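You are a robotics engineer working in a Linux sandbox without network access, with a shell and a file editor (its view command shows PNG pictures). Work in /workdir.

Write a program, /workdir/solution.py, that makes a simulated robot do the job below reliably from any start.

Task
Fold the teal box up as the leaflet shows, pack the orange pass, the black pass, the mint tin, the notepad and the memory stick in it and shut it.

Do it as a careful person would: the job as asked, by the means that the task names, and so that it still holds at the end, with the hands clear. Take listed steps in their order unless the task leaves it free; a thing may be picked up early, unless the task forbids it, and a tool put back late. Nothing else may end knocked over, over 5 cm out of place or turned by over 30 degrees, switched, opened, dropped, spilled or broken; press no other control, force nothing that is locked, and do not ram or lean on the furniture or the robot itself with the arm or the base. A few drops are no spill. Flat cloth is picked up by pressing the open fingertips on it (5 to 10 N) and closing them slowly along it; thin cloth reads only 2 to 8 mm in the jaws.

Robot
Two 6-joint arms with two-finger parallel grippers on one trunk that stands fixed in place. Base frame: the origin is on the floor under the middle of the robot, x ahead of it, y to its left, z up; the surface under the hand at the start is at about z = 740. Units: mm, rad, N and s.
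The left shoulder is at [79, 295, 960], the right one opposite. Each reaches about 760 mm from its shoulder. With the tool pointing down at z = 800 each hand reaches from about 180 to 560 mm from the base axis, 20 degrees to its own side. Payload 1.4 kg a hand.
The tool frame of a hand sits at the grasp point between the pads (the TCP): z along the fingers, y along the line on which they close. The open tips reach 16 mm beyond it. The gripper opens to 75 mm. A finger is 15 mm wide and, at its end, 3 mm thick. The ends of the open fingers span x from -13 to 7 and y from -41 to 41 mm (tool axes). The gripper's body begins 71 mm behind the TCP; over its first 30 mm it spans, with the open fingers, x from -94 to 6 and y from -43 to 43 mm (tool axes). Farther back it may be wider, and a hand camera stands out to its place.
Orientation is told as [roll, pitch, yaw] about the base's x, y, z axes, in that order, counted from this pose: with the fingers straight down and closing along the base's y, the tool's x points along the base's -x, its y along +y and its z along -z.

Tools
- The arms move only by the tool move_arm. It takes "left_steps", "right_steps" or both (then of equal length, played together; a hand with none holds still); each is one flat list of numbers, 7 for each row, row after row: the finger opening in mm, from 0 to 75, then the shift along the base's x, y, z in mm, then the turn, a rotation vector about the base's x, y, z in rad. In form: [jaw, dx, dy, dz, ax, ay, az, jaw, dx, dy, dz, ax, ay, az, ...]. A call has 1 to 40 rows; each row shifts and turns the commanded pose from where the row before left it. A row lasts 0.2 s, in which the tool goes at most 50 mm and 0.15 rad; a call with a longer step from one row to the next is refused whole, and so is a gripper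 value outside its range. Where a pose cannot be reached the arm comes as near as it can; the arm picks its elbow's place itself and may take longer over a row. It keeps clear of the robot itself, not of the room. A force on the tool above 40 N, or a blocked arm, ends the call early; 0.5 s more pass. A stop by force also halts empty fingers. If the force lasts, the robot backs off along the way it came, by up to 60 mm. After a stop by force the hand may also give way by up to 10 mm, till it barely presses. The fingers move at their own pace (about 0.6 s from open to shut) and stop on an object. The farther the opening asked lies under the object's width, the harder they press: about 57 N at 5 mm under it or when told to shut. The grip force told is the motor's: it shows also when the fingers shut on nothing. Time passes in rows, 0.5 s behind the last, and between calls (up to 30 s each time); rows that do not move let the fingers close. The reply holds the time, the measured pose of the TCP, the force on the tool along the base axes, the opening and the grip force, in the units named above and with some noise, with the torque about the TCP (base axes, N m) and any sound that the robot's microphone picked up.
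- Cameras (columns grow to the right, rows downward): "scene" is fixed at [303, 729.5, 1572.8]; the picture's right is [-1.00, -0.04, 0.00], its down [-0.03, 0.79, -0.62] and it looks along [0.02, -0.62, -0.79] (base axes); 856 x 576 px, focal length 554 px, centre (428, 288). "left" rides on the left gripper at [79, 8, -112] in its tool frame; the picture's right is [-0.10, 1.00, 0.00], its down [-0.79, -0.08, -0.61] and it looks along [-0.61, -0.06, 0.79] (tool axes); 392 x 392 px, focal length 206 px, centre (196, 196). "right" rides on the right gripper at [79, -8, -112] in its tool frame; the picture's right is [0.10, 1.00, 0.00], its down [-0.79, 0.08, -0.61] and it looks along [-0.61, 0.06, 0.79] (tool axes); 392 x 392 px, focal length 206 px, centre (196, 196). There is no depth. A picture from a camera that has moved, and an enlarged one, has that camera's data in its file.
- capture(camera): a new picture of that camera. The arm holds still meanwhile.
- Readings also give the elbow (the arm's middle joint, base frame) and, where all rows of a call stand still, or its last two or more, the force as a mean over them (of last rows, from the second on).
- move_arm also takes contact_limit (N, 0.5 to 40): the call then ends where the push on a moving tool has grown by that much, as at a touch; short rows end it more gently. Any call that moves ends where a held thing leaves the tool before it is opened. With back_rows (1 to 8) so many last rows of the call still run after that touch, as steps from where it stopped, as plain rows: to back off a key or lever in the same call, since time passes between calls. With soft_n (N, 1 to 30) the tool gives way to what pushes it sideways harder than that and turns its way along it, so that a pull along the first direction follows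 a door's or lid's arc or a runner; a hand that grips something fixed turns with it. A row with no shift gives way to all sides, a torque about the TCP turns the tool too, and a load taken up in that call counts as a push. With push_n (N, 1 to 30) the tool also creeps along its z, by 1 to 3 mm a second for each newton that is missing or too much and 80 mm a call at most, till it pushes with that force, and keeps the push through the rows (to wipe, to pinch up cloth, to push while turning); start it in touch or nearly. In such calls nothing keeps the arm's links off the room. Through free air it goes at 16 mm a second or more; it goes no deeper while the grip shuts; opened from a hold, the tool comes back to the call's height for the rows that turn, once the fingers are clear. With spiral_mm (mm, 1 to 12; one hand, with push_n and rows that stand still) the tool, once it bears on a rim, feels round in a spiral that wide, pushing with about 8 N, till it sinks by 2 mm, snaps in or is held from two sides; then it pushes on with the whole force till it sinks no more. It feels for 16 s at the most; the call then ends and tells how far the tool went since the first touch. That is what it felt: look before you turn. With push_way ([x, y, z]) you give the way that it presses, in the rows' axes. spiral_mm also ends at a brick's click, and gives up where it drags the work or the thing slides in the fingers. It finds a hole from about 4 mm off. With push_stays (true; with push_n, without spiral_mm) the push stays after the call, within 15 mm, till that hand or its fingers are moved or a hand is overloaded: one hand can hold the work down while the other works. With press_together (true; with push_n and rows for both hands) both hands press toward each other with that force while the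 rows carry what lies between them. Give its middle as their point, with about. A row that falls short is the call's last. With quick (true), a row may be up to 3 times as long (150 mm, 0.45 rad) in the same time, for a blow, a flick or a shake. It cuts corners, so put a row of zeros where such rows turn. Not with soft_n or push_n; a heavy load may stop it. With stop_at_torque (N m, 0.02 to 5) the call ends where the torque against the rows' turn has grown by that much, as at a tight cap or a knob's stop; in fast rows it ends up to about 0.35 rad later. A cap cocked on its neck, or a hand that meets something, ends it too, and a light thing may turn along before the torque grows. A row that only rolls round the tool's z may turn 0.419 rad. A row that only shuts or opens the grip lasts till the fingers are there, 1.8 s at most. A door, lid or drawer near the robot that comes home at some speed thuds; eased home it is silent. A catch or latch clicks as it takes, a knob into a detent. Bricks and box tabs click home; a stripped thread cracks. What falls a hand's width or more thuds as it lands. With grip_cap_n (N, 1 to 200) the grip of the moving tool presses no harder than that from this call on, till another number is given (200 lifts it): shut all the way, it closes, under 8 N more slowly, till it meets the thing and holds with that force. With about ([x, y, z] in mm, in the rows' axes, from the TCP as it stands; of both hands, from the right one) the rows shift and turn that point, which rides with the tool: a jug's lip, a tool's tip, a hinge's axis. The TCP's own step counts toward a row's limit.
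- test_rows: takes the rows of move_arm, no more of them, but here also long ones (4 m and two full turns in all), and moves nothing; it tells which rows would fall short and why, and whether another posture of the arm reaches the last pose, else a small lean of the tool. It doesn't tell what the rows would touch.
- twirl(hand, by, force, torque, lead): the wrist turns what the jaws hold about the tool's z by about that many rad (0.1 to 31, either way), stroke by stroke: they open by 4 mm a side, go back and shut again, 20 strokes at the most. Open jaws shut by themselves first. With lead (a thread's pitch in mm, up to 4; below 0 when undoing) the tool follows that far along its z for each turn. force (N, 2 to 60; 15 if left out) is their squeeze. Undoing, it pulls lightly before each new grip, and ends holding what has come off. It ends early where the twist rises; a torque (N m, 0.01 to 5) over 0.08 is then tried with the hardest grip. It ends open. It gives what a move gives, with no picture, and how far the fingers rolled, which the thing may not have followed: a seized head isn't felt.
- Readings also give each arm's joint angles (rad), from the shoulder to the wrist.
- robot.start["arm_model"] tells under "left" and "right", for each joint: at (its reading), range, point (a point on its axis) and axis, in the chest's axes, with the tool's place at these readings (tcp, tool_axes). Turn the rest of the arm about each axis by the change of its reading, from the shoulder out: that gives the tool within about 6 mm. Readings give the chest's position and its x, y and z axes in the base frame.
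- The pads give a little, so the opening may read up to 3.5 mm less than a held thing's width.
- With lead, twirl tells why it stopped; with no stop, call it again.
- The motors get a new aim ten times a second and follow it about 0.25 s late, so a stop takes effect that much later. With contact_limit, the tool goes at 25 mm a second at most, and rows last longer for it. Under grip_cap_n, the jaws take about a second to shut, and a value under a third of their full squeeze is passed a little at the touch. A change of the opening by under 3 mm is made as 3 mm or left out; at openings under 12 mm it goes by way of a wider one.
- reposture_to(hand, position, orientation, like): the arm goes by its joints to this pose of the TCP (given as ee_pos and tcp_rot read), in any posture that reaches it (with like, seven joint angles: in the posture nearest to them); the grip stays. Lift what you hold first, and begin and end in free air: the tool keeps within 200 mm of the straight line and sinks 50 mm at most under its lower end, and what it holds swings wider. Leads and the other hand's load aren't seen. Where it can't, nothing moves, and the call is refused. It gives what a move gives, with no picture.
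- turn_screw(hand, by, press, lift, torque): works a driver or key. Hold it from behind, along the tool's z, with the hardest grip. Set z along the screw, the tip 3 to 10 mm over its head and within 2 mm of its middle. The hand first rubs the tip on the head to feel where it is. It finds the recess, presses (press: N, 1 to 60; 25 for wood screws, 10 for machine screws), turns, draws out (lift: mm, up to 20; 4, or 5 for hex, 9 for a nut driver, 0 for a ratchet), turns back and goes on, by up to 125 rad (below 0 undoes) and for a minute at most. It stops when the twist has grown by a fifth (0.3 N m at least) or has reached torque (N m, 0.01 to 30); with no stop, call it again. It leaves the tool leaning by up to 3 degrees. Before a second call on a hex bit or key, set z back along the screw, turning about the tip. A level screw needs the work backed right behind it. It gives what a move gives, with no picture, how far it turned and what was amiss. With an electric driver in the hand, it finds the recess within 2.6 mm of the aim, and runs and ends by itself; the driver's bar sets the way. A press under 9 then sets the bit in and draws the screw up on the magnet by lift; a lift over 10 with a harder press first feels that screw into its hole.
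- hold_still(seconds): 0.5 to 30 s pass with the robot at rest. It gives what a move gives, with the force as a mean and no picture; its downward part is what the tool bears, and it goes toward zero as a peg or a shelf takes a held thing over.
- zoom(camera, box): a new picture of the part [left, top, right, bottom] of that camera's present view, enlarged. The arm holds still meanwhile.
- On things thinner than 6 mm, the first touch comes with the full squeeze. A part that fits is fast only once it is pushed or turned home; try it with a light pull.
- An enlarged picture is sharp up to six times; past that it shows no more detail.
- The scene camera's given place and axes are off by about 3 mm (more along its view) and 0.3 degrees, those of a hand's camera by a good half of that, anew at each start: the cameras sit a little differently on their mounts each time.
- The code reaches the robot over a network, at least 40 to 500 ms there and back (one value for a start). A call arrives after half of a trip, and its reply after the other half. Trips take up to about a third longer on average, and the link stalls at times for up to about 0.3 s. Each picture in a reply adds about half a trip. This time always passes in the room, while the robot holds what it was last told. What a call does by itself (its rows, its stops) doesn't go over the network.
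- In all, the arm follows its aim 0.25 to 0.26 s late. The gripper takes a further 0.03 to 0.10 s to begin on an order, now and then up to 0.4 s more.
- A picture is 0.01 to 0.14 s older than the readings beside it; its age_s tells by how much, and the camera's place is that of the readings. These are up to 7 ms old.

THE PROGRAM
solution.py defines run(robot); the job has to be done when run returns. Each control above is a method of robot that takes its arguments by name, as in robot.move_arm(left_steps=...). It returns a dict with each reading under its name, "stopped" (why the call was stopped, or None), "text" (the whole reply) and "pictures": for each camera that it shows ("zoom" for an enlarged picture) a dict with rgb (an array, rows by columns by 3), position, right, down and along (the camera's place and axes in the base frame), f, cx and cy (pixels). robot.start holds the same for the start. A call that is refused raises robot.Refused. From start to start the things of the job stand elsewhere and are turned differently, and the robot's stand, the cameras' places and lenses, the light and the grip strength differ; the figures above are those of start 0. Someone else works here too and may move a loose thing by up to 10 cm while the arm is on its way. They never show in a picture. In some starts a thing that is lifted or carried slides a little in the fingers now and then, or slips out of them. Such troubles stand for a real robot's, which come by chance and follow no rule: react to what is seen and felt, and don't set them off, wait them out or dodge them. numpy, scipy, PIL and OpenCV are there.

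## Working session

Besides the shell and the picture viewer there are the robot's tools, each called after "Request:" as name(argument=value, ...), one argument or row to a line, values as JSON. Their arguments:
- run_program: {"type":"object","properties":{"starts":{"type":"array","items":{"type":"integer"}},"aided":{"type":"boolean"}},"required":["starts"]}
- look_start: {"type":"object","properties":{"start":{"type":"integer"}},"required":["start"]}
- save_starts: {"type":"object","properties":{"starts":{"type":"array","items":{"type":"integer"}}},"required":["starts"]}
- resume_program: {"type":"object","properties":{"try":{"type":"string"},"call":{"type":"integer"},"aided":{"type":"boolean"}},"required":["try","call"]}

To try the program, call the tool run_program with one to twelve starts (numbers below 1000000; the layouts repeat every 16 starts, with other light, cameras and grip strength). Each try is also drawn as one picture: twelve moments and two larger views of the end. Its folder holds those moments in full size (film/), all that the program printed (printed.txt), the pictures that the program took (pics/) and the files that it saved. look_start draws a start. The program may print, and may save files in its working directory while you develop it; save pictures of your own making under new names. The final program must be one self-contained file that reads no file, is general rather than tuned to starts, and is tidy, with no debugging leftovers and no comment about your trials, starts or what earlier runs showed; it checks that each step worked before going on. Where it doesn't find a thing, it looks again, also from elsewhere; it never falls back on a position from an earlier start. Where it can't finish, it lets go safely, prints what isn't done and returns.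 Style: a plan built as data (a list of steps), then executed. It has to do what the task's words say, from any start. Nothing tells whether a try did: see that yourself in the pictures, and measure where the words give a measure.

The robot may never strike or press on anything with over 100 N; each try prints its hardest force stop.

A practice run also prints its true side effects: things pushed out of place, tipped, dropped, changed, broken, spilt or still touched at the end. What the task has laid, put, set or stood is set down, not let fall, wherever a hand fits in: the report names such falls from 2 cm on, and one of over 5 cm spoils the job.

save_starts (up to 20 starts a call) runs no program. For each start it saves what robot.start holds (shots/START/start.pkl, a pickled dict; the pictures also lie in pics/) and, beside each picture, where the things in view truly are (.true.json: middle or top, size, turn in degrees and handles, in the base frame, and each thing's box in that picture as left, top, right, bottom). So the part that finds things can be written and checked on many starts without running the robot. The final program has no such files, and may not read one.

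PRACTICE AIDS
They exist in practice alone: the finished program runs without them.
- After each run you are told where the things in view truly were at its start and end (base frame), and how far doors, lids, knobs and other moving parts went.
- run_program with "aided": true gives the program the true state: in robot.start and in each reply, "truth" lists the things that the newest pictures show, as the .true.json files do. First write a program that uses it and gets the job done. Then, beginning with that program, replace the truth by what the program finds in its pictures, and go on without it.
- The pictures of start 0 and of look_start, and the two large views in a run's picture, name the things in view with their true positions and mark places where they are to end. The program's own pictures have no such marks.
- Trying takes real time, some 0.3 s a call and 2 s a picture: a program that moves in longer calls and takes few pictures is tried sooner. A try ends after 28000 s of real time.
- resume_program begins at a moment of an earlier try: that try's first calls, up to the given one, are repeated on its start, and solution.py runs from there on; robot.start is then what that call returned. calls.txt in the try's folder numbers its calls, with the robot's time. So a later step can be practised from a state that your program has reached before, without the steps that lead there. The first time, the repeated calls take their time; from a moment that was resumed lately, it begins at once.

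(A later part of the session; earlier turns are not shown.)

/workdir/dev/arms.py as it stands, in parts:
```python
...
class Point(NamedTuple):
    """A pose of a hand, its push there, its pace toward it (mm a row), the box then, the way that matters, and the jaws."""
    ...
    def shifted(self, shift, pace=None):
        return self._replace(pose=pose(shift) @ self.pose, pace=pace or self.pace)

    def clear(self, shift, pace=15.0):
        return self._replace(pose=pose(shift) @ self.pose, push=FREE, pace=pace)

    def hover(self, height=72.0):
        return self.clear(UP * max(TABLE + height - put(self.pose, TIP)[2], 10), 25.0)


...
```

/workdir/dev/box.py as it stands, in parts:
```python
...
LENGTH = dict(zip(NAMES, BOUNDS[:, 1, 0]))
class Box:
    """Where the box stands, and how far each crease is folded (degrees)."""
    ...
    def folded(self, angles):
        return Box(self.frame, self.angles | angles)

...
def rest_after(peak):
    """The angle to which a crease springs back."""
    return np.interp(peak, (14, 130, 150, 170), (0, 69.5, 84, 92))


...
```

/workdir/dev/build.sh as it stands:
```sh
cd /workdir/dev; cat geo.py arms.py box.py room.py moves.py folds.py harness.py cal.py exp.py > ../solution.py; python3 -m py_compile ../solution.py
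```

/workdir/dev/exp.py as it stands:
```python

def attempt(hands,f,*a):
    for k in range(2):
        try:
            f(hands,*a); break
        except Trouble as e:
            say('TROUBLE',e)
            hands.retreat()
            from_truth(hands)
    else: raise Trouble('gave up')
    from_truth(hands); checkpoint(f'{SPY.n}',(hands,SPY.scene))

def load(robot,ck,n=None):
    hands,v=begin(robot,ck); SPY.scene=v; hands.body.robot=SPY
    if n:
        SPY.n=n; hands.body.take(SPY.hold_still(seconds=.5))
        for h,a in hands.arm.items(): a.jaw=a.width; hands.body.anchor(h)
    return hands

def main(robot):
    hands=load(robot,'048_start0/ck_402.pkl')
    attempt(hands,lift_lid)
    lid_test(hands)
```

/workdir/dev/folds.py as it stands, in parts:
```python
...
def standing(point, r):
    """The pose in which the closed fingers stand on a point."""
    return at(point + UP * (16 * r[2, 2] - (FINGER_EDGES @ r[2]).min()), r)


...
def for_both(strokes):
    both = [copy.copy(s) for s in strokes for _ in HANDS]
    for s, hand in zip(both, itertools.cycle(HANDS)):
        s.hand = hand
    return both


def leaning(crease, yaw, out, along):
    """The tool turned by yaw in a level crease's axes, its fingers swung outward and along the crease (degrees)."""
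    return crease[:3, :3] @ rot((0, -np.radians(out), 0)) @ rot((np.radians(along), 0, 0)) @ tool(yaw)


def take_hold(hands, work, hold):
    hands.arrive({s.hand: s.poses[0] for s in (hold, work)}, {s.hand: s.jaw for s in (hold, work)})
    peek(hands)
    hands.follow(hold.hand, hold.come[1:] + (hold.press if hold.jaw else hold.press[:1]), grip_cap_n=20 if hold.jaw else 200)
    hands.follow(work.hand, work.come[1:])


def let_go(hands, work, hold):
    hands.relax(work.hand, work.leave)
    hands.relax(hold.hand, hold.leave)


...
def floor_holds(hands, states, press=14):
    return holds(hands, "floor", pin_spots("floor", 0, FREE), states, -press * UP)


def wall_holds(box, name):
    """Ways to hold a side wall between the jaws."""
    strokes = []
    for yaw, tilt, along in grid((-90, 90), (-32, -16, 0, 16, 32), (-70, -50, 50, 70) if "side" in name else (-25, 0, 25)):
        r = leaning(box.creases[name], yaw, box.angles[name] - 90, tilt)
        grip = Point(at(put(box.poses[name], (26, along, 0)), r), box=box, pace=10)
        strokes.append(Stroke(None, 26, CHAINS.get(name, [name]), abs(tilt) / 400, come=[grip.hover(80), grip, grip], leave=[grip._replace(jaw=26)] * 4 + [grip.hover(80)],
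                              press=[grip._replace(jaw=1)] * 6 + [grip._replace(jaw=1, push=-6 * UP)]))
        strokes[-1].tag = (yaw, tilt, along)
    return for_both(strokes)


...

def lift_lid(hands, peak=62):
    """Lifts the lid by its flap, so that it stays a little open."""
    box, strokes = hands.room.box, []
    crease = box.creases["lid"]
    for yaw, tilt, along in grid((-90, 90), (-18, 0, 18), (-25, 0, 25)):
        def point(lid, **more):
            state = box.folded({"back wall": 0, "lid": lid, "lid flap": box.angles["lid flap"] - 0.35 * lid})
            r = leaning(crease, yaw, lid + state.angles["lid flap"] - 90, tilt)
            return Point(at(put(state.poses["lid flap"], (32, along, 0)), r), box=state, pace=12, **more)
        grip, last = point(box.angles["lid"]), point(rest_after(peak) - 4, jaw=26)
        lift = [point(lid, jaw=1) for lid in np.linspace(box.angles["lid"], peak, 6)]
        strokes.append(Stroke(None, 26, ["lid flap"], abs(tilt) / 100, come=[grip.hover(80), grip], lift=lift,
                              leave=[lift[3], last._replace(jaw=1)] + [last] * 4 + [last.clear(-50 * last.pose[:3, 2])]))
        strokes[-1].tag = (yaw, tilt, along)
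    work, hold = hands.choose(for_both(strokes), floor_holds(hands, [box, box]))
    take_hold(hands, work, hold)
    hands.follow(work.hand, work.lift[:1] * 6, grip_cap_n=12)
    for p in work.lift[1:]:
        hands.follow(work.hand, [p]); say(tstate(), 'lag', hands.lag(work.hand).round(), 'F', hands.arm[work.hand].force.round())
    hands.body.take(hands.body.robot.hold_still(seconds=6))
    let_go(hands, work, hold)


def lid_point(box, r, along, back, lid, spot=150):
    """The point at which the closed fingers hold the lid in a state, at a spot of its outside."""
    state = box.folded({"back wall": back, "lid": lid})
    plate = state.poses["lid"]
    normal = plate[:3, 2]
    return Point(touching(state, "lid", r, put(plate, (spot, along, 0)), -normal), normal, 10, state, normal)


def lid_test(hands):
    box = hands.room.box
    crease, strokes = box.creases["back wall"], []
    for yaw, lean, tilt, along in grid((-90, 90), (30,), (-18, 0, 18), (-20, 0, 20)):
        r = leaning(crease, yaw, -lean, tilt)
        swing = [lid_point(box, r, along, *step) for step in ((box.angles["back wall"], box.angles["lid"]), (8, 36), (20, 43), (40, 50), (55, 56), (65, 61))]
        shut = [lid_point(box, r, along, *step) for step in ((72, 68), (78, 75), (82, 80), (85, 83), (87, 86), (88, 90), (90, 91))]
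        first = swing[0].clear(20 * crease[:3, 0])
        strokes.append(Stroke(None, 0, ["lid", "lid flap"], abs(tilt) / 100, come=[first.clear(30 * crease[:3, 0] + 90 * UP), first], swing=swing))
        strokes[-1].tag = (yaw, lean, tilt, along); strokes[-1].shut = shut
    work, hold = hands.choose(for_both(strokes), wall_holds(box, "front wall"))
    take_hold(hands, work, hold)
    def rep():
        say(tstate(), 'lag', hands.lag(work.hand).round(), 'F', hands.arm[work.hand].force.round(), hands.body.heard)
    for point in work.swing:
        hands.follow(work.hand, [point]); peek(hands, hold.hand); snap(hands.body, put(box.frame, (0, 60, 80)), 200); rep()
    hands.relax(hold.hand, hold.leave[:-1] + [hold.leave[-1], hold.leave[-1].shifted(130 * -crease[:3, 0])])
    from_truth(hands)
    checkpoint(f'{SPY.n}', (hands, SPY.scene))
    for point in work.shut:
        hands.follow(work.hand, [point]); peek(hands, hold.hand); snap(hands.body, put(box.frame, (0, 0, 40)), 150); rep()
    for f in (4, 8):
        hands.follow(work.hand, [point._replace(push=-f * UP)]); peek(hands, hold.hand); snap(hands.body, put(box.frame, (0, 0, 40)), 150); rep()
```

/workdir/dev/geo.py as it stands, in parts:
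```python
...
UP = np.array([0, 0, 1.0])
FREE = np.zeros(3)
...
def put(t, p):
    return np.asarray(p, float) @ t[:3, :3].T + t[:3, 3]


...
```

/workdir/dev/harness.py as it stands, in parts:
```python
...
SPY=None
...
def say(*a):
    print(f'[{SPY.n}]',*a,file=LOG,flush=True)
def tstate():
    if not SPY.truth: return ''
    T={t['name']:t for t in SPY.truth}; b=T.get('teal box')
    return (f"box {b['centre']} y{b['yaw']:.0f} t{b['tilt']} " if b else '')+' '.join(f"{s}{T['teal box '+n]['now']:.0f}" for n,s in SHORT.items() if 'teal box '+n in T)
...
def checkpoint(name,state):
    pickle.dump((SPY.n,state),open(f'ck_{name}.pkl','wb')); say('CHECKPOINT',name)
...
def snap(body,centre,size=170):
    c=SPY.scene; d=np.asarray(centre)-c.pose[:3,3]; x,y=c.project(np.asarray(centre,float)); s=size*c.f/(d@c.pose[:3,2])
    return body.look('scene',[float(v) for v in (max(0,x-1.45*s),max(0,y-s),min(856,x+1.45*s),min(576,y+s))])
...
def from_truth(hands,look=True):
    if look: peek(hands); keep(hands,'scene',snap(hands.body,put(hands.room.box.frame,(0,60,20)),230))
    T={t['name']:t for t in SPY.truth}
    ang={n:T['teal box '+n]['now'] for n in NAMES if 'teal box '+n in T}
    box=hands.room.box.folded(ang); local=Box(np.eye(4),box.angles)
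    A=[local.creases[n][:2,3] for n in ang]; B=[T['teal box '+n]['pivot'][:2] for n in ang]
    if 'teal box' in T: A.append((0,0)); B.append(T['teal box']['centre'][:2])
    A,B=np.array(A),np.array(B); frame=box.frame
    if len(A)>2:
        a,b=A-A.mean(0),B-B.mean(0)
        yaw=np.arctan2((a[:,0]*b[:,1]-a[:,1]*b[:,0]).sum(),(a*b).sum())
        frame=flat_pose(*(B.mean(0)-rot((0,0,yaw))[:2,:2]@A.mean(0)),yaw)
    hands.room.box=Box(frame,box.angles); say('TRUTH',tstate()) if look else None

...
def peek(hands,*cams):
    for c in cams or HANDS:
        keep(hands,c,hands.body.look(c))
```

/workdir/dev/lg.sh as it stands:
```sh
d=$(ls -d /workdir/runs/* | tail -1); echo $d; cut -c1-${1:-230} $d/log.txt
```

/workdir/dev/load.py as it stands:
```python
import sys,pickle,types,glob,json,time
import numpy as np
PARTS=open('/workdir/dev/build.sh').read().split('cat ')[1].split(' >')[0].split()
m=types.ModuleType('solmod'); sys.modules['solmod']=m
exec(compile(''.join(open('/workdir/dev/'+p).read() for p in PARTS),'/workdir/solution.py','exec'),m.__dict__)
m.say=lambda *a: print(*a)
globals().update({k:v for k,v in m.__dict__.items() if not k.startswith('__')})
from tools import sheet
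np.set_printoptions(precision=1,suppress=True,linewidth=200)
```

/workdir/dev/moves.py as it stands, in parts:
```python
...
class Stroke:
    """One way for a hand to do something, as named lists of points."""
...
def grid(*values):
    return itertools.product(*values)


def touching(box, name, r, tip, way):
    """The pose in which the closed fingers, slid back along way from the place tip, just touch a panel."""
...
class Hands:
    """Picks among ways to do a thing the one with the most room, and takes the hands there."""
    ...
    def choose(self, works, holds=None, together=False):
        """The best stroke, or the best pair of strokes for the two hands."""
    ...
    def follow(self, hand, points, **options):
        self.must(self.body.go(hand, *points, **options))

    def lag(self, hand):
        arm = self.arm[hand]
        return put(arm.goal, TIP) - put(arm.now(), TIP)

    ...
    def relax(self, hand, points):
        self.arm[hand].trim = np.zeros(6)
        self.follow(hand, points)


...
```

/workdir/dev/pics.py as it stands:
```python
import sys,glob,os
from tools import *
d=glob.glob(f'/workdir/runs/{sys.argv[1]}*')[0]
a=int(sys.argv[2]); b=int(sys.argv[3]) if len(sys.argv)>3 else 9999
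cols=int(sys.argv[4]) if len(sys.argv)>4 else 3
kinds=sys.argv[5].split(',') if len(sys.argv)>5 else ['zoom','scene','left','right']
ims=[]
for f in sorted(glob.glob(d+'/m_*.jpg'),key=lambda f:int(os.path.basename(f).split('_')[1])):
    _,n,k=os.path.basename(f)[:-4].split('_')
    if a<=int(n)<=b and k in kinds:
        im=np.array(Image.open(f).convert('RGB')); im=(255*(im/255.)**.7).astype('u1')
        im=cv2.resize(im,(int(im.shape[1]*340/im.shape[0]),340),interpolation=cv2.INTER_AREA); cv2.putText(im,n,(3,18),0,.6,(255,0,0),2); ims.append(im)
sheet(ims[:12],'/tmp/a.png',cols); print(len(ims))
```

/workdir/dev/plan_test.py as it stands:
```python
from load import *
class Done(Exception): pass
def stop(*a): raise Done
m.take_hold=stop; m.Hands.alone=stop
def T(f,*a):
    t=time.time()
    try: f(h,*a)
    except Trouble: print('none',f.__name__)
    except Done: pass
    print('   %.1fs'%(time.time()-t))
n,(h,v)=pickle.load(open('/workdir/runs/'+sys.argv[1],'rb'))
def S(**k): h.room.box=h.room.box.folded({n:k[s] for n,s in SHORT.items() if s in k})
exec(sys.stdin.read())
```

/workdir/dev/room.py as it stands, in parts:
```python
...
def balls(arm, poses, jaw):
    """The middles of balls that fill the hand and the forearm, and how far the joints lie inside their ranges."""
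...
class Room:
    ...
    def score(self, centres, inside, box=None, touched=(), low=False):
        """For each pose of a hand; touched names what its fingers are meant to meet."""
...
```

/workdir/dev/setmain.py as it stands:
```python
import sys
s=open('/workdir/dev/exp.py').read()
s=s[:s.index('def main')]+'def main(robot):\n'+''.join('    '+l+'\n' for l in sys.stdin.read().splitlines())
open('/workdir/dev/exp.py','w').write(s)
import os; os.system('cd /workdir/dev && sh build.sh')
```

```bash
cd /workdir/dev; python plan_test.py 048_start0/ck_402.pkl <<E
orig=m.Hands.choose
def ch(self,works,holds=None,together=False):
    for s in works[::4]+works[1::6]:
        out=[]
        for p in s.points:
            c,i=balls(self.arm[s.hand],p.pose,p.jaw or s.jaw)
            sc=self.room.score(c,i,p.box,s.touched,True)
            out.append(f'{sc:.1f}/{int(np.argmin(self.room.terms))}')
        print(s.hand,s.tag,*out)
    return orig(self,works,holds,together)
m.Hands.choose=ch
T(lift_lid)
E
```

```text
left (-90, -18, -25) 2.9/2 3.0/2 3.0/2 2.9/2 2.7/0 1.8/0 0.9/0 -0.4/0 1.8/0 2.7/0 2.7/0 2.7/0 2.7/0 2.7/0 2.1/0
left (-90, -18, 25) 2.7/1 2.3/1 2.3/1 2.5/1 2.8/0 1.9/0 1.0/0 -0.1/0 1.9/0 2.8/0 2.8/0 2.8/0 2.8/0 2.8/0 2.1/0
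left (-90, 0, 0) 2.2/0 2.7/0 2.7/0 2.1/0 1.4/0 0.6/0 -0.5/0 -2.0/0 0.6/0 1.4/0 1.4/0 1.4/0 1.4/0 1.4/0 0.8/0
left (-90, 18, -25) 0.4/0 0.9/0 0.9/0 0.3/0 -0.4/0 -1.7/0 -2.5/0 -3.4/0 -1.7/0 -0.4/0 -0.4/0 -0.4/0 -0.4/0 -0.4/0 -1.8/0
left (-90, 18, 25) 1.0/0 1.5/0 1.5/0 0.9/0 0.3/0 -0.5/0 -1.7/0 -2.5/0 -0.5/0 0.3/0 0.3/0 0.3/0 0.3/0 0.3/0 -0.5/0
left (90, -18, 0) -2.6/0 -2.6/0 -2.6/0 -2.4/0 -2.0/0 -1.6/0 -1.1/0 -0.6/0 -1.6/0 -2.0/0 -2.0/0 -2.0/0 -2.0/0 -2.0/0 -1.8/0
left (90, 0, -25) -2.9/0 -2.9/0 -2.9/0 -2.5/0 -2.1/0 -1.6/0 -1.1/0 -1.1/0 -1.6/0 -2.1/0 -2.1/0 -2.1/0 -2.1/0 -2.1/0 -2.0/0
left (90, 0, 25) -2.7/0 -2.7/0 -2.7/0 -2.3/0 -1.9/0 -1.4/0 -0.9/0 -0.8/0 -1.4/0 -1.9/0 -1.9/0 -1.9/0 -1.9/0 -1.9/0 -1.7/0
left (90, 18, 0) -3.0/0 -3.0/0 -3.0/0 -2.6/0 -2.1/0 -1.6/0 -1.2/0 -2.7/0 -1.6/0 -2.1/0 -2.1/0 -2.1/0 -2.1/0 -2.1/0 -2.0/0
right (-90, -18, -25) -4.0/0 -3.8/0 -3.8/0 -2.8/0 -1.9/0 0.5/0 1.9/0 2.8/0 0.5/0 -1.9/0 -1.9/0 -1.9/0 -1.9/0 -1.9/0 -1.8/0
right (-90, 0, -25) -5.4/0 -5.2/0 -5.2/0 -4.3/0 -3.3/0 -2.3/0 -0.4/0 1.3/0 -2.3/0 -3.3/0 -3.3/0 -3.3/0 -3.3/0 -3.3/0 -3.4/0
right (-90, 18, -25) -6.9/0 -6.7/0 -6.7/0 -5.9/0 -4.9/0 -4.0/0 -3.0/0 -2.1/0 -4.0/0 -4.9/0 -4.9/0 -4.9/0 -4.9/0 -4.9/0 -5.3/0
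right (90, -18, -25) -2.7/0 -2.6/0 -2.6/0 -1.7/0 -0.3/0 -0.4/0 -0.4/0 -0.4/0 -0.4/0 -0.3/0 -0.3/0 -0.3/0 -0.3/0 -0.3/0 -0.3/0
right (90, 0, -25) -3.9/0 -3.7/0 -3.7/0 -2.7/0 -1.8/0 -0.7/0 -0.8/0 -1.0/0 -0.7/0 -1.8/0 -1.8/0 -1.8/0 -1.8/0 -1.8/0 -1.9/0
right (90, 18, -25) -5.3/0 -5.1/0 -5.1/0 -4.1/0 -3.2/0 -2.2/0 -1.5/0 -1.8/0 -2.2/0 -3.2/0 -3.2/0 -3.2/0 -3.2/0 -3.2/0 -3.6/0
none lift_lid
   5.6s
```

```bash
cd /workdir/dev; sed -i 's/for yaw, tilt, along in grid((-90, 90), (-18, 0, 18), (-25, 0, 25)):\n        def point/XX/' folds.py; python - <<'E'
s=open('folds.py').read()
s=s.replace('''grid((-90, 90), (-18, 0, 18), (-25, 0, 25)):
        def point''','''grid((-90, 90), (-32, -16, 0, 16, 32), (-35, 0, 35)):
        def point''').replace('- 0.35 * lid','- 0.45 * lid').replace("peak=62","peak=60")
open('folds.py','w').write(s)
E
sh build.sh;python plan_test.py 048_start0/ck_402.pkl <<E
T(lift_lid)
E
```

```text
choose 0.68 left [-90 -32 -35] 1.00 right [-26. -21. -45.   0.   0.] 1.00
   5.6s
```

Request:
resume_program(
  try="runs/048_start0",
  call=402,
  aided=true,
)

```text
start 0: the program ran to its end; ended at 1104 s after 18 calls; force stops 0; side effects: none; picture: runs/049_start0/film.png
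truly, at the start (base frame, mm): teal box middle [365.0, -128.0, 741.0], turned -2.0 degrees; orange pass middle [271.0, -389.0, 748.0], turned -129.0 degrees; teal box inside top [365.0, -126.0, 743.0], turned -2.0 degrees; black pass middle [449.0, -418.0, 748.0], turned 164.0 degrees; mint tin middle [298.0, 353.0, 749.0], turned -4.0 degrees; notepad middle [403.0, 476.0, 749.0], turned -64.0 degrees; memory stick middle [384.0, 349.0, 749.0], turned 103.0 degrees; teal box lid flap middle [379.0, 212.0, 741.0], turned to 0.0 degrees (shut 90.0, open 0.0); teal box lid middle [374.0, 104.0, 741.0], turned to 0.0 degrees (shut 90.0, open 0.0); teal box right lid wing middle [497.0, 102.0, 741.0], turned to 0.0 degrees (shut 90.0, open 0.0); teal box left lid wing middle [252.0, 112.0, 741.0], turned to 0.0 degrees (shut 90.0, open 0.0); teal box left side middle [232.0, -122.0, 741.0], turned to 0.0 degrees (shut 90.0, open 0.0); teal box left back ear middle [237.0, -5.0, 741.0], turned to 0.0 degrees (shut 90.0, open 0.0); teal box back wall middle [370.0, -9.0, 741.0], turned to -0.0 degrees (shut 90.0, open 0.0); teal box left front ear middle [227.0, -239.0, 741.0], turned to -0.0 degrees (shut 90.0, open 0.0); teal box right back ear middle [502.0, -16.0, 741.0], turned to 0.0 degrees (shut 90.0, open 0.0)
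truly, at the end (base frame, mm): teal box middle [377.0, -114.0, 741.0], turned -2.0 degrees; teal box inside top [377.0, -112.0, 743.0], turned -2.0 degrees; black pass middle [449.0, -418.0, 748.0], turned 164.0 degrees; mint tin middle [298.0, 353.0, 749.0], turned -4.0 degrees; notepad middle [403.0, 476.0, 749.0], turned -64.0 degrees; memory stick middle [384.0, 349.0, 749.0], turned 103.0 degrees; teal box wall top middle [374.0, -202.0, 795.0], turned to 81.6 degrees (shut 90.0, open 0.0); teal box inner wall middle [374.0, -198.0, 769.0], turned to 97.6 degrees (shut 90.0, open 0.0); teal box front wall middle [374.0, -206.0, 768.0], turned to 89.5 degrees (shut 90.0, open 0.0); teal box left side middle [270.0, -110.0, 768.0], turned to 89.1 degrees (shut 90.0, open 0.0); teal box left front ear middle [296.0, -200.0, 768.0], turned to 89.6 degrees (shut 90.0, open 0.0); teal box lid flap middle [387.0, 201.0, 796.0], turned to 81.9 degrees (shut 90.0, open 0.0); teal box right front ear middle [451.0, -205.0, 768.0], turned to 89.6 degrees (shut 90.0, open 0.0); teal box left back ear middle [302.0, -19.0, 768.0], turned to 82.7 degrees (shut 90.0, open 0.0); teal box lid middle [384.0, 116.0, 762.0], turned to -1.9 degrees (shut 90.0, open 0.0); teal box right side middle [483.0, -117.0, 768.0], turned to 89.8 degrees (shut 90.0, open 0.0)
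truly, parts that move: teal box lid flap turns from 90 (shut) to 0 (open) degrees: 0 at the start, 0 to 87 on the way, 81.9 at the end; teal box lid turns from 90 (shut) to 0 (open) degrees: 0 at the start, -1.9 to 14.6 on the way, -1.9 at the end; teal box right lid wing turns from 90 (shut) to 0 (open) degrees: 0 at the start, 0 to 84.6 on the way, 84.6 at the end; teal box left lid wing turns from 90 (shut) to 0 (open) degrees: 0 at the start, 0 to 86.8 on the way, 86.8 at the end; teal box left side turns from 90 (shut) to 0 (open) degrees: 0 at the start, 0 to 91.4 on the way, 89.1 at the end; teal box left back ear turns from 90 (shut) to 0 (open) degrees: 0 at the start, 0 to 84.7 on the way, 82.7 at the end; teal box back wall turns from 90 (shut) to 0 (open) degrees: -0 at the start, -0 to 9.7 on the way, 9.7 at the end; teal box left front ear turns from 90 (shut) to 0 (open) degrees: -0 at the start, -0 to 89.6 on the way, 89.6 at the end
EXC
```

```bash
sh /workdir/dev/lg.sh 200; cd /workdir/dev; python pics.py 049 430 9999 4 zoom
```

```text
/workdir/runs/049_start0
[402] choose 0.68 left [-90 -32 -35] 1.00 right [-26. -21. -45.   0.   0.] 1.00
[410] box [377.0, -114.0, 741.0] y-2 t0 Ls91 Lf90 Lb82 F90 T82 I98 Lid4 Rw85 Fl83 lag [3. 1. 2.] F [ 0.  0. -4.]
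[411] box [377.0, -114.0, 741.0] y-2 t0 Ls90 Lf90 Lb82 F90 T82 I98 Lid8 Rw85 Fl80 lag [ 4. -1.  3.] F [-0.  3. -5.]
[412] box [377.0, -114.0, 741.0] y-2 t0 Ls90 Lf90 Lb83 F90 T82 I98 Lid12 Rw85 Fl78 lag [ 3. -5.  2.] F [-0.  4. -2.]
[413] box [377.0, -114.0, 741.0] y-2 t0 Ls89 Lf90 Lb83 F90 T82 I98 Lid14 Rw85 Fl77 lag [  3. -11.   1.] F [-2.  4. -1.]
[414] box [377.0, -114.0, 741.0] y-2 t0 Ls89 Lf90 Lb85 F90 T82 I98 Lid15 Rw85 Fl76 lag [  3. -15.  -5.] F [ 3. -3.  2.]
[420] TRUTH box [377.0, -114.0, 741.0] y-2 t0 Ls89 Lf90 Rf90 Lb83 F90 T82 I98 Lid-2 Fl82
[420] CHECKPOINT 420
  File "solution.py", line 1156, in lid_test
    work, hold = hands.choose(for_both(strokes), wall_holds(box, "front wall"))
                 ~~~~~~~~~~~~^^^^^^^^^^^^^^^^^^^^^^^^^^^^^^^^^^^^^^^^^^^^^^^^^^
  File "solution.py", line 716, in choose
    raise Trouble("no room for the hands")
solmod.Trouble: no room for the handsTraceback (most recent call last):
  File "/workdir/dev/pics.py", line 13, in <module>
    sheet(ims[:12],'/tmp/a.png',cols); print(len(ims))
    ~~~~~^^^^^^^^^^^^^^^^^^^^^^^^^^^^
  File "/workdir/dev/tools.py", line 14, in sheet
    h=max(i.shape[0] for i in ims); w=max(i.shape[1] for i in ims)
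ValueError: max() iterable argument is empty
```

```bash
cd /workdir/dev
python - <<'E'
s=open('folds.py').read()
a=s.index('def lift_lid'); b=s.index('def lid_point')
s=s[:a]+'''def lift_lid(hands, peak=85):
    """Leans a fingertip on the lid's end and carries it up, so that the lid stays half open."""
    box, strokes = hands.room.box, []
    crease = box.creases["lid"]
    for yaw, lean, tilt, along in grid((-90, 90), (20, 30), (-18, 0, 18), (-30, 0, 30)):
        r = leaning(crease, yaw, -lean, tilt)
        def point(lid, thrust):
            state = box.folded({"back wall": 0, "lid": lid})
            plate = state.poses["lid"]
            return Point(standing(put(plate, (LENGTH["lid"] + 4, along, -1)) - UP, r), plate[:3, 2] - thrust * plate[:3, 0], 10, state)
        lift = [point(lid, 7) for lid in np.linspace(max(box.angles["lid"], 0), peak, 9)]
        first, last = lift[0].clear(14 * crease[:3, 0]), point(rest_after(peak) - 4, 0)
        strokes.append(Stroke(None, 0, ["lid", "lid flap"], abs(tilt) / 100 + (30 - lean) / 100,
                              come=[first.hover(), first.clear(8 * UP), first.clear(FREE, 3)], lift=[lift[0]._replace(pace=4)] + lift,
                              leave=[lift[7], lift[6], lift[5], last, last.clear(25 * crease[:3, 0]), last.clear(50 * crease[:3, 0] + 70 * UP)]))
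        strokes[-1].tag = (yaw, lean, tilt, along)
    work, hold = hands.choose(for_both(strokes), floor_holds(hands, [box, box]))
    take_hold(hands, work, hold)
    for p in work.lift:
        hands.follow(work.hand, [p]); say(tstate(), 'lag', hands.lag(work.hand).round(), 'F', hands.arm[work.hand].force.round())
    let_go(hands, work, hold)


'''+s[b:]
s=s.replace("(8, 36), (20, 43), (40, 50), (55, 56), (65, 61))]","(8, 54), (20, 60), (35, 65), (52, 71))]").replace("((72, 68), (78, 75), (82, 80), (85, 83), (87, 86), (88, 90), (90, 91))","((65, 75), (74, 79), (80, 82), (84, 84), (86, 87), (88, 90), (90, 91))")
open('folds.py','w').write(s)
s=open('harness.py').read()
s=s.replace("    hands.room.box=Box(frame,box.angles); say","    if 'teal box lid' in T and 'teal box back wall' not in T:\n        box=box.folded({'back wall':np.degrees(np.arcsin(np.clip((T['teal box lid']['pivot'][2]-741.5)/52.8,-1,1)))})\n    hands.room.box=Box(frame,box.angles); say")
open('harness.py','w').write(s)
E
python setmain.py <<E
hands=load(robot,'048_start0/ck_402.pkl')
attempt(hands,lift_lid)
lid_test(hands)
E
python plan_test.py 048_start0/ck_402.pkl <<E
T(lift_lid)
S(Lid=41)
T(lid_test)
E
```

```text
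choose 1.0 left [-90  30   0   0] 1.00 right [-26. -21. -45.   0.   0.] 1.00
   5.7s
choose 1.0 left [-90  30   0 -20] 1.00 right [ 90   0 -25] 1.00
   0.3s
```

Request:
resume_program(
  try="runs/048_start0",
  call=402,
  aided=true,
)

```text
start 0: the program ran to its end; ended at 1103 s after 21 calls; force stops 0; side effects: none; picture: runs/050_start0/film.png
truly, at the start (base frame, mm): teal box middle [365.0, -128.0, 741.0], turned -2.0 degrees; orange pass middle [271.0, -389.0, 748.0], turned -129.0 degrees; teal box inside top [365.0, -126.0, 743.0], turned -2.0 degrees; black pass middle [449.0, -418.0, 748.0], turned 164.0 degrees; mint tin middle [298.0, 353.0, 749.0], turned -4.0 degrees; notepad middle [403.0, 476.0, 749.0], turned -64.0 degrees; memory stick middle [384.0, 349.0, 749.0], turned 103.0 degrees; teal box lid flap middle [379.0, 212.0, 741.0], turned to 0.0 degrees (shut 90.0, open 0.0); teal box lid middle [374.0, 104.0, 741.0], turned to 0.0 degrees (shut 90.0, open 0.0); teal box right lid wing middle [497.0, 102.0, 741.0], turned to 0.0 degrees (shut 90.0, open 0.0); teal box left lid wing middle [252.0, 112.0, 741.0], turned to 0.0 degrees (shut 90.0, open 0.0); teal box left side middle [232.0, -122.0, 741.0], turned to 0.0 degrees (shut 90.0, open 0.0); teal box left back ear middle [237.0, -5.0, 741.0], turned to 0.0 degrees (shut 90.0, open 0.0); teal box back wall middle [370.0, -9.0, 741.0], turned to -0.0 degrees (shut 90.0, open 0.0); teal box left front ear middle [227.0, -239.0, 741.0], turned to -0.0 degrees (shut 90.0, open 0.0); teal box right back ear middle [502.0, -16.0, 741.0], turned to 0.0 degrees (shut 90.0, open 0.0)
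truly, at the end (base frame, mm): teal box middle [376.0, -115.0, 741.0], turned -2.0 degrees; orange pass middle [271.0, -389.0, 748.0], turned -129.0 degrees; teal box inside top [377.0, -113.0, 743.0], turned -2.0 degrees; black pass middle [449.0, -418.0, 748.0], turned 164.0 degrees; mint tin middle [298.0, 353.0, 749.0], turned -4.0 degrees; notepad middle [403.0, 476.0, 749.0], turned -64.0 degrees; memory stick middle [384.0, 349.0, 749.0], turned 103.0 degrees; teal box wall top middle [374.0, -203.0, 795.0], turned to 81.6 degrees (shut 90.0, open 0.0); teal box inner wall middle [374.0, -199.0, 769.0], turned to 97.6 degrees (shut 90.0, open 0.0); teal box front wall middle [373.0, -206.0, 768.0], turned to 89.5 degrees (shut 90.0, open 0.0); teal box left side middle [270.0, -111.0, 768.0], turned to 90.3 degrees (shut 90.0, open 0.0); teal box left front ear middle [297.0, -201.0, 768.0], turned to 89.6 degrees (shut 90.0, open 0.0); teal box lid flap middle [386.0, 180.0, 835.0], turned to 86.2 degrees (shut 90.0, open 0.0); teal box left back ear middle [302.0, -20.0, 768.0], turned to 82.6 degrees (shut 90.0, open 0.0); teal box right side middle [483.0, -118.0, 768.0], turned to 90.7 degrees (shut 90.0, open 0.0); teal box right back ear middle [456.0, -26.0, 768.0], turned to 84.0 degrees (shut 90.0, open 0.0)
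truly, parts that move: teal box lid flap turns from 90 (shut) to 0 (open) degrees: 0 at the start, 0 to 86.3 on the way, 86.2 at the end; teal box lid turns from 90 (shut) to 0 (open) degrees: 0 at the start, -1 to 62.9 on the way, 62.9 at the end; teal box right lid wing turns from 90 (shut) to 0 (open) degrees: 0 at the start, 0 to 84.6 on the way, 84.6 at the end; teal box left lid wing turns from 90 (shut) to 0 (open) degrees: 0 at the start, 0 to 86.8 on the way, 86.8 at the end; teal box left side turns from 90 (shut) to 0 (open) degrees: 0 at the start, 0 to 91.4 on the way, 90.3 at the end; teal box left back ear turns from 90 (shut) to 0 (open) degrees: 0 at the start, 0 to 82.6 on the way, 82.6 at the end; teal box back wall turns from 90 (shut) to 0 (open) degrees: -0 at the start, -0 to 2.6 on the way, 1.8 at the end; teal box left front ear turns from 90 (shut) to 0 (open) degrees: -0 at the start, -0 to 89.6 on the way, 89.6 at the end
EXC
```

```bash
sh /workdir/dev/lg.sh 200; cd /workdir/dev; python pics.py 050 445 9999 4 zoom
```

```text
/workdir/runs/050_start0
[402] choose 1.0 left [-90  30   0   0] 1.00 right [-26. -21. -45.   0.   0.] 1.00
[409] box [376.0, -114.0, 741.0] y-2 t0 Ls91 Rs91 Lf90 Lb82 F90 T82 I98 Lid-1 Fl86 lag [ 1.  4. -2.] F [ 0.  6. -1.]
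[410] box [376.0, -114.0, 741.0] y-2 t0 Ls91 Rs91 Lf90 Lb82 F90 T82 I98 Lid-1 Fl86 lag [ 1.  4. -2.] F [ 1.  6. -1.]
[411] box [376.0, -115.0, 741.0] y-2 t0 Ls91 Rs91 Lf90 Lb82 F90 T82 I98 Lid4 Fl86 lag [ 3.  4. -0.] F [ 0.  5. -1.]
[412] box [376.0, -115.0, 741.0] y-2 t0 Ls91 Rs91 Lf90 Lb82 F90 T82 I98 Lid8 Fl86 lag [2. 3. 1.] F [ 2.  6. -1.]
[413] box [376.0, -115.0, 741.0] y-2 t0 Ls90 Rs91 Lf90 Lb82 F90 T82 I98 Lid13 Fl86 lag [ 3. -1.  4.] F [0. 6. 1.]
[414] box [376.0, -115.0, 741.0] y-2 t0 Ls90 Rs91 Lf90 Lb83 F90 T82 I98 Lid20 Fl86 lag [ 2. -5.  5.] F [2. 7. 2.]
[415] box [376.0, -115.0, 741.0] y-2 t0 Ls90 Lf90 Lb83 F90 T82 I98 Lid35 Lw87 Fl86 lag [ 2. -3.  8.] F [-0.  3. -0.]
[416] box [376.0, -115.0, 741.0] y-2 t0 Ls90 Lf90 Lb83 F90 T82 I98 Lid45 Lw87 Fl86 lag [ 2. -2. 10.] F [0. 2. 0.]
[417] box [376.0, -115.0, 741.0] y-2 t0 Ls90 Lf90 Lb83 F90 T82 I98 Lid54 Lw87 Fl86 lag [ 4. -3. 15.] F [-6.  5.  0.]
[418] box [376.0, -115.0, 741.0] y-2 t0 Ls90 Lf90 Lb83 F90 T82 I98 Lid63 Lw87 Fl86 lag [ 4. -9. 21.] F [-7.  4. -1.]
[423] TRUTH box [376.0, -115.0, 741.0] y-2 t0 Ls90 Rs91 Lf90 Lb83 Rb84 F90 T82 I98 Fl86
[423] CHECKPOINT 423
  File "solution.py", line 1156, in lid_test
    work, hold = hands.choose(for_both(strokes), wall_holds(box, "front wall"))
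                 ~~~~~~~~~~~~^^^^^^^^^^^^^^^^^^^^^^^^^^^^^^^^^^^^^^^^^^^^^^^^^^
  File "solution.py", line 716, in choose
    raise Trouble("no room for the hands")
solmod.Trouble: no room for the handsTraceback (most recent call last):
  File "/workdir/dev/pics.py", line 13, in <module>
    sheet(ims[:12],'/tmp/a.png',cols); print(len(ims))
    ~~~~~^^^^^^^^^^^^^^^^^^^^^^^^^^^^
  File "/workdir/dev/tools.py", line 14, in sheet
    h=max(i.shape[0] for i in ims); w=max(i.shape[1] for i in ims)
ValueError: max() iterable argument is empty
```

```bash
cd /workdir/dev
python - <<'E'
s=open('folds.py').read()
a=s.index('def lift_lid')
s=s[:a]+'''def lid_point(box, r, along, back, lid, spot=150):
    """The point at which the closed fingers hold the lid in a state, at a spot of its outside."""
    state = box.folded({"back wall": back, "lid": lid})
    plate = state.poses["lid"]
    normal = plate[:3, 2]
    return Point(touching(state, "lid", r, put(plate, (spot, along, 0)), -normal), normal, 10, state, normal)


def lift_lid(hands):
    """Leans a fingertip on the lid's end and carries it up, so that the back wall and the lid stay half up."""
    box, strokes = hands.room.box, []
    crease = box.creases["lid"]
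    for yaw, lean, tilt, along in grid((-90, 90), (20, 30), (-18, 0, 18), (-30, 0, 30)):
        r = leaning(crease, yaw, -lean, tilt)
        def point(lid, thrust):
            state = box.folded({"back wall": 0, "lid": lid})
            plate = state.poses["lid"]
            return Point(standing(put(plate, (LENGTH["lid"] + 4, along, -1)) - UP, r), plate[:3, 2] - thrust * plate[:3, 0], 10, state)
        lift = [point(lid, 7) for lid in np.linspace(max(box.angles["lid"], 0), 42, 5)]
        swing = [lid_point(box, r, along, *step) for step in ((8, 54), (17, 61), (35, 67), (55, 72))]
        first, last = lift[0].clear(14 * crease[:3, 0]), lid_point(box, r, along, 20, 32)
        strokes.append(Stroke(None, 0, ["lid", "lid flap"], abs(tilt) / 100 + (30 - lean) / 100,
                              come=[first.hover(), first.clear(8 * UP), first.clear(FREE, 3)], lift=[lift[0]._replace(pace=4)] + lift + swing,
                              leave=[lid_point(box, r, along, 38, 52), last, last.clear(25 * crease[:3, 0]), last.clear(50 * crease[:3, 0] + 70 * UP)]))
        strokes[-1].tag = (yaw, lean, tilt, along)
    work, hold = hands.choose(for_both(strokes), floor_holds(hands, [box, swing[-1].box]))
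    take_hold(hands, work, hold)
    for p in work.lift:
        hands.follow(work.hand, [p]); snap(hands.body, put(box.frame, (0, 60, 80)), 200); say(tstate(), 'lag', hands.lag(work.hand).round(), 'F', hands.arm[work.hand].force.round())
    let_go(hands, work, hold)
    hands.room.box = last.box


def lid_test(hands):
    box = hands.room.box
    crease, strokes = box.creases["back wall"], []
    for yaw, lean, tilt, along in grid((-90, 90), (30,), (-18, 0, 18), (-20, 0, 20)):
        r = leaning(crease, yaw, -lean, tilt)
        swing = [lid_point(box, r, along, *step) for step in ((box.angles["back wall"], box.angles["lid"]), (38, 52), (55, 70))]
        shut = [lid_point(box, r, along, *step) for step in ((66, 75), (74, 79), (80, 82), (84, 84), (86, 87), (88, 90), (90, 91))]
        first = swing[0].clear(20 * crease[:3, 0])
        strokes.append(Stroke(None, 0, ["lid", "lid flap"], abs(tilt) / 100, come=[first.clear(30 * crease[:3, 0] + 90 * UP), first], swing=swing))
        strokes[-1].tag = (yaw, lean, tilt, along); strokes[-1].shut = shut
    work, hold = hands.choose(for_both(strokes), floor_holds(hands, [box, swing[-1].box]))
    take_hold(hands, work, hold)
    def rep():
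        say(tstate(), 'lag', hands.lag(work.hand).round(), 'F', hands.arm[work.hand].force.round(), hands.body.heard)
    for point in work.swing:
        hands.follow(work.hand, [point]); snap(hands.body, put(box.frame, (0, 60, 80)), 200); rep()
    hands.relax(hold.hand, hold.leave + [hold.leave[-1].shifted(130 * -crease[:3, 0])])
    from_truth(hands)
    checkpoint(f'{SPY.n}', (hands, SPY.scene))
    for point in work.shut:
        hands.follow(work.hand, [point]); peek(hands, hold.hand); snap(hands.body, put(box.frame, (0, 0, 40)), 150); rep()
    for f in (4, 8):
        hands.follow(work.hand, [point._replace(push=-f * UP)]); peek(hands, hold.hand); snap(hands.body, put(box.frame, (0, 0, 40)), 150); rep()
'''
open('folds.py','w').write(s)
E
sh build.sh
python plan_test.py 048_start0/ck_402.pkl <<E
T(lift_lid)
S(Lid=32,B=20)
T(lid_test)
E
```

```text
none lift_lid
   4.1s
none lid_test
   3.9s
```

Request:
resume_program(
  try="runs/048_start0",
  call=402,
  aided=true,
)

```text
start 0: the program ran to its end; ended at 1084 s after 14 calls; force stops 0; side effects: none; picture: runs/051_start0/film.png
truly, at the start (base frame, mm): teal box middle [365.0, -128.0, 741.0], turned -2.0 degrees; orange pass middle [271.0, -389.0, 748.0], turned -129.0 degrees; teal box inside top [365.0, -126.0, 743.0], turned -2.0 degrees; black pass middle [449.0, -418.0, 748.0], turned 164.0 degrees; mint tin middle [298.0, 353.0, 749.0], turned -4.0 degrees; notepad middle [403.0, 476.0, 749.0], turned -64.0 degrees; memory stick middle [384.0, 349.0, 749.0], turned 103.0 degrees; teal box lid flap middle [379.0, 212.0, 741.0], turned to 0.0 degrees (shut 90.0, open 0.0); teal box lid middle [374.0, 104.0, 741.0], turned to 0.0 degrees (shut 90.0, open 0.0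); teal box right lid wing middle [497.0, 102.0, 741.0], turned to 0.0 degrees (shut 90.0, open 0.0); teal box left lid wing middle [252.0, 112.0, 741.0], turned to 0.0 degrees (shut 90.0, open 0.0); teal box left side middle [232.0, -122.0, 741.0], turned to 0.0 degrees (shut 90.0, open 0.0); teal box left back ear middle [237.0, -5.0, 741.0], turned to 0.0 degrees (shut 90.0, open 0.0); teal box back wall middle [370.0, -9.0, 741.0], turned to -0.0 degrees (shut 90.0, open 0.0); teal box left front ear middle [227.0, -239.0, 741.0], turned to -0.0 degrees (shut 90.0, open 0.0); teal box right back ear middle [502.0, -16.0, 741.0], turned to 0.0 degrees (shut 90.0, open 0.0)
truly, at the end (base frame, mm): teal box middle [376.0, -114.0, 741.0], turned -2.0 degrees; orange pass middle [271.0, -389.0, 748.0], turned -129.0 degrees; teal box inside top [377.0, -113.0, 743.0], turned -2.0 degrees; black pass middle [449.0, -418.0, 748.0], turned 164.0 degrees; mint tin middle [298.0, 353.0, 749.0], turned -4.0 degrees; notepad middle [403.0, 476.0, 749.0], turned -64.0 degrees; memory stick middle [384.0, 349.0, 749.0], turned 103.0 degrees; teal box wall top middle [374.0, -203.0, 795.0], turned to 81.6 degrees (shut 90.0, open 0.0); teal box inner wall middle [374.0, -199.0, 769.0], turned to 97.6 degrees (shut 90.0, open 0.0); teal box front wall middle [373.0, -206.0, 768.0], turned to 89.5 degrees (shut 90.0, open 0.0); teal box left back ear middle [303.0, -20.0, 767.0], turned to 82.0 degrees (shut 90.0, open 0.0); teal box left front ear middle [297.0, -200.0, 767.0], turned to 89.6 degrees (shut 90.0, open 0.0); teal box right front ear middle [450.0, -205.0, 767.0], turned to 89.6 degrees (shut 90.0, open 0.0); teal box back wall middle [380.0, 4.0, 743.0], turned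 to 2.6 degrees (shut 90.0, open 0.0); teal box right back ear middle [456.0, -25.0, 767.0], turned to 83.6 degrees (shut 90.0, open 0.0); teal box left side middle [271.0, -111.0, 768.0], turned to 91.4 degrees (shut 90.0, open 0.0)
truly, parts that move: teal box lid flap turns from 90 (shut) to 0 (open) degrees: 0 at the start, 0 to 0 on the way, 0 at the end; teal box lid turns from 90 (shut) to 0 (open) degrees: 0 at the start, 0 to 0 on the way, 0 at the end; teal box right lid wing turns from 90 (shut) to 0 (open) degrees: 0 at the start, 0 to 0 on the way, 0 at the end; teal box left lid wing turns from 90 (shut) to 0 (open) degrees: 0 at the start, 0 to 0 on the way, 0 at the end; teal box left side turns from 90 (shut) to 0 (open) degrees: 0 at the start, 0 to 91.4 on the way, 91.4 at the end; teal box left back ear turns from 90 (shut) to 0 (open) degrees: 0 at the start, 0 to 82 on the way, 82 at the end; teal box back wall turns from 90 (shut) to 0 (open) degrees: -0 at the start, -0 to 2.6 on the way, 2.6 at the end; teal box left front ear turns from 90 (shut) to 0 (open) degrees: -0 at the start, -0 to 89.6 on the way, 89.6 at the end
EXC
```

```bash
sh /workdir/dev/lg.sh 200; cd /workdir/dev; python pics.py 051 445 9999 4 zoom
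```

```text
/workdir/runs/051_start0
[402] TROUBLE no room for the hands
[405] anchor left [-0.3 -0.5  0.8] 
[406] anchor right [-0.2 -0.3  0.2] 
[409] TRUTH box [376.0, -114.0, 741.0] y-2 t0 Ls91 Rs91 Lf90 Lb82 Rb84 F90 T82 I98 B3
[409] TROUBLE no room for the hands
[412] anchor left [ 0.  -0.6  0.8] 
[413] anchor right [-0.1  0.   0.2] 
[416] TRUTH box [376.0, -114.0, 741.0] y-2 t0 Ls91 Lf90 Rf90 Lb82 Rb84 F90 T82 I98 B3
    attempt(hands,lift_lid)
    ~~~~~~~^^^^^^^^^^^^^^^^
  File "solution.py", line 1319, in attempt
    else: raise Trouble('gave up')
          ^^^^^^^^^^^^^^^^^^^^^^^^
solmod.Trouble: gave upTraceback (most recent call last):
  File "/workdir/dev/pics.py", line 13, in <module>
    sheet(ims[:12],'/tmp/a.png',cols); print(len(ims))
    ~~~~~^^^^^^^^^^^^^^^^^^^^^^^^^^^^
  File "/workdir/dev/tools.py", line 14, in sheet
    h=max(i.shape[0] for i in ims); w=max(i.shape[1] for i in ims)
ValueError: max() iterable argument is empty
```

```bash
cd /workdir/dev; sed -i 's/floor_holds(hands, \[box, swing\[-1\].box\])/wall_holds(swing[-1].box, "front wall", 15)/; s/def wall_holds(box, name):/def wall_holds(box, name, press=6):/; s/push=-6 \* UP)\]))/push=-press * UP)]))/' folds.py; sh build.sh
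python plan_test.py 048_start0/ck_402.pkl <<E
T(lift_lid)
S(Lid=32,B=20)
T(lid_test)
E
```

```text
choose 0.46 left [-90  30   0   0] 1.00 right [90  0  0] 0.46
   0.5s
choose 0.62 left [-90  30   0  20] 1.00 right [90  0  0] 0.62
   0.2s
```

Request:
resume_program(
  try="runs/048_start0",
  call=402,
  aided=true,
)

```text
start 0: the program ran to its end; ended at 1142 s after 74 calls; force stops 0; side effects: welcome is still touched; picture: runs/052_start0/film.png
truly, at the start (base frame, mm): teal box middle [365.0, -128.0, 741.0], turned -2.0 degrees; orange pass middle [271.0, -389.0, 748.0], turned -129.0 degrees; teal box inside top [365.0, -126.0, 743.0], turned -2.0 degrees; black pass middle [449.0, -418.0, 748.0], turned 164.0 degrees; mint tin middle [298.0, 353.0, 749.0], turned -4.0 degrees; notepad middle [403.0, 476.0, 749.0], turned -64.0 degrees; memory stick middle [384.0, 349.0, 749.0], turned 103.0 degrees; teal box lid flap middle [379.0, 212.0, 741.0], turned to 0.0 degrees (shut 90.0, open 0.0); teal box lid middle [374.0, 104.0, 741.0], turned to 0.0 degrees (shut 90.0, open 0.0); teal box right lid wing middle [497.0, 102.0, 741.0], turned to 0.0 degrees (shut 90.0, open 0.0); teal box left lid wing middle [252.0, 112.0, 741.0], turned to 0.0 degrees (shut 90.0, open 0.0); teal box left side middle [232.0, -122.0, 741.0], turned to 0.0 degrees (shut 90.0, open 0.0); teal box left back ear middle [237.0, -5.0, 741.0], turned to 0.0 degrees (shut 90.0, open 0.0); teal box back wall middle [370.0, -9.0, 741.0], turned to -0.0 degrees (shut 90.0, open 0.0); teal box left front ear middle [227.0, -239.0, 741.0], turned to -0.0 degrees (shut 90.0, open 0.0); teal box right back ear middle [502.0, -16.0, 741.0], turned to 0.0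 degrees (shut 90.0, open 0.0)
truly, at the end (base frame, mm): teal box middle [379.0, -126.0, 741.0], turned -1.0 degrees; orange pass middle [271.0, -389.0, 748.0], turned -129.0 degrees; teal box inside top [379.0, -124.0, 743.0], turned -1.0 degrees; black pass middle [449.0, -418.0, 748.0], turned 164.0 degrees; mint tin middle [298.0, 353.0, 749.0], turned -4.0 degrees; notepad middle [403.0, 476.0, 749.0], turned -64.0 degrees; memory stick middle [384.0, 349.0, 749.0], turned 103.0 degrees; teal box inner wall middle [377.0, -211.0, 769.0], turned to 97.7 degrees (shut 90.0, open 0.0); teal box front wall middle [377.0, -218.0, 768.0], turned to 89.5 degrees (shut 90.0, open 0.0); teal box wall top middle [377.0, -215.0, 795.0], turned to 81.5 degrees (shut 90.0, open 0.0); teal box right side middle [485.0, -129.0, 768.0], turned to 90.7 degrees (shut 90.0, open 0.0); teal box left side middle [273.0, -123.0, 768.0], turned to 90.3 degrees (shut 90.0, open 0.0); teal box right back ear middle [458.0, -37.0, 768.0], turned to 84.2 degrees (shut 90.0, open 0.0); teal box back wall middle [382.0, -8.0, 743.0], turned to 2.3 degrees (shut 90.0, open 0.0); teal box left back ear middle [304.0, -32.0, 768.0], turned to 82.5 degrees (shut 90.0, open 0.0); teal box lid middle [384.0, 80.0, 805.0], turned to 42.6 degrees (shut 90.0, open 0.0)
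truly, parts that move: teal box lid flap turns from 90 (shut) to 0 (open) degrees: 0 at the start, 0 to 87.3 on the way, 87.3 at the end; teal box lid turns from 90 (shut) to 0 (open) degrees: 0 at the start, -1.4 to 91.5 on the way, 42.6 at the end; teal box right lid wing turns from 90 (shut) to 0 (open) degrees: 0 at the start, 0 to 84.6 on the way, 84.1 at the end; teal box left lid wing turns from 90 (shut) to 0 (open) degrees: 0 at the start, 0 to 86.8 on the way, 86.7 at the end; teal box left side turns from 90 (shut) to 0 (open) degrees: 0 at the start, 0 to 91.4 on the way, 90.3 at the end; teal box left back ear turns from 90 (shut) to 0 (open) degrees: 0 at the start, 0 to 82.7 on the way, 82.5 at the end; teal box back wall turns from 90 (shut) to 0 (open) degrees: -0 at the start, -0 to 2.6 on the way, 2.3 at the end; teal box left front ear turns from 90 (shut) to 0 (open) degrees: -0 at the start, -0 to 90 on the way, 89.6 at the end
```

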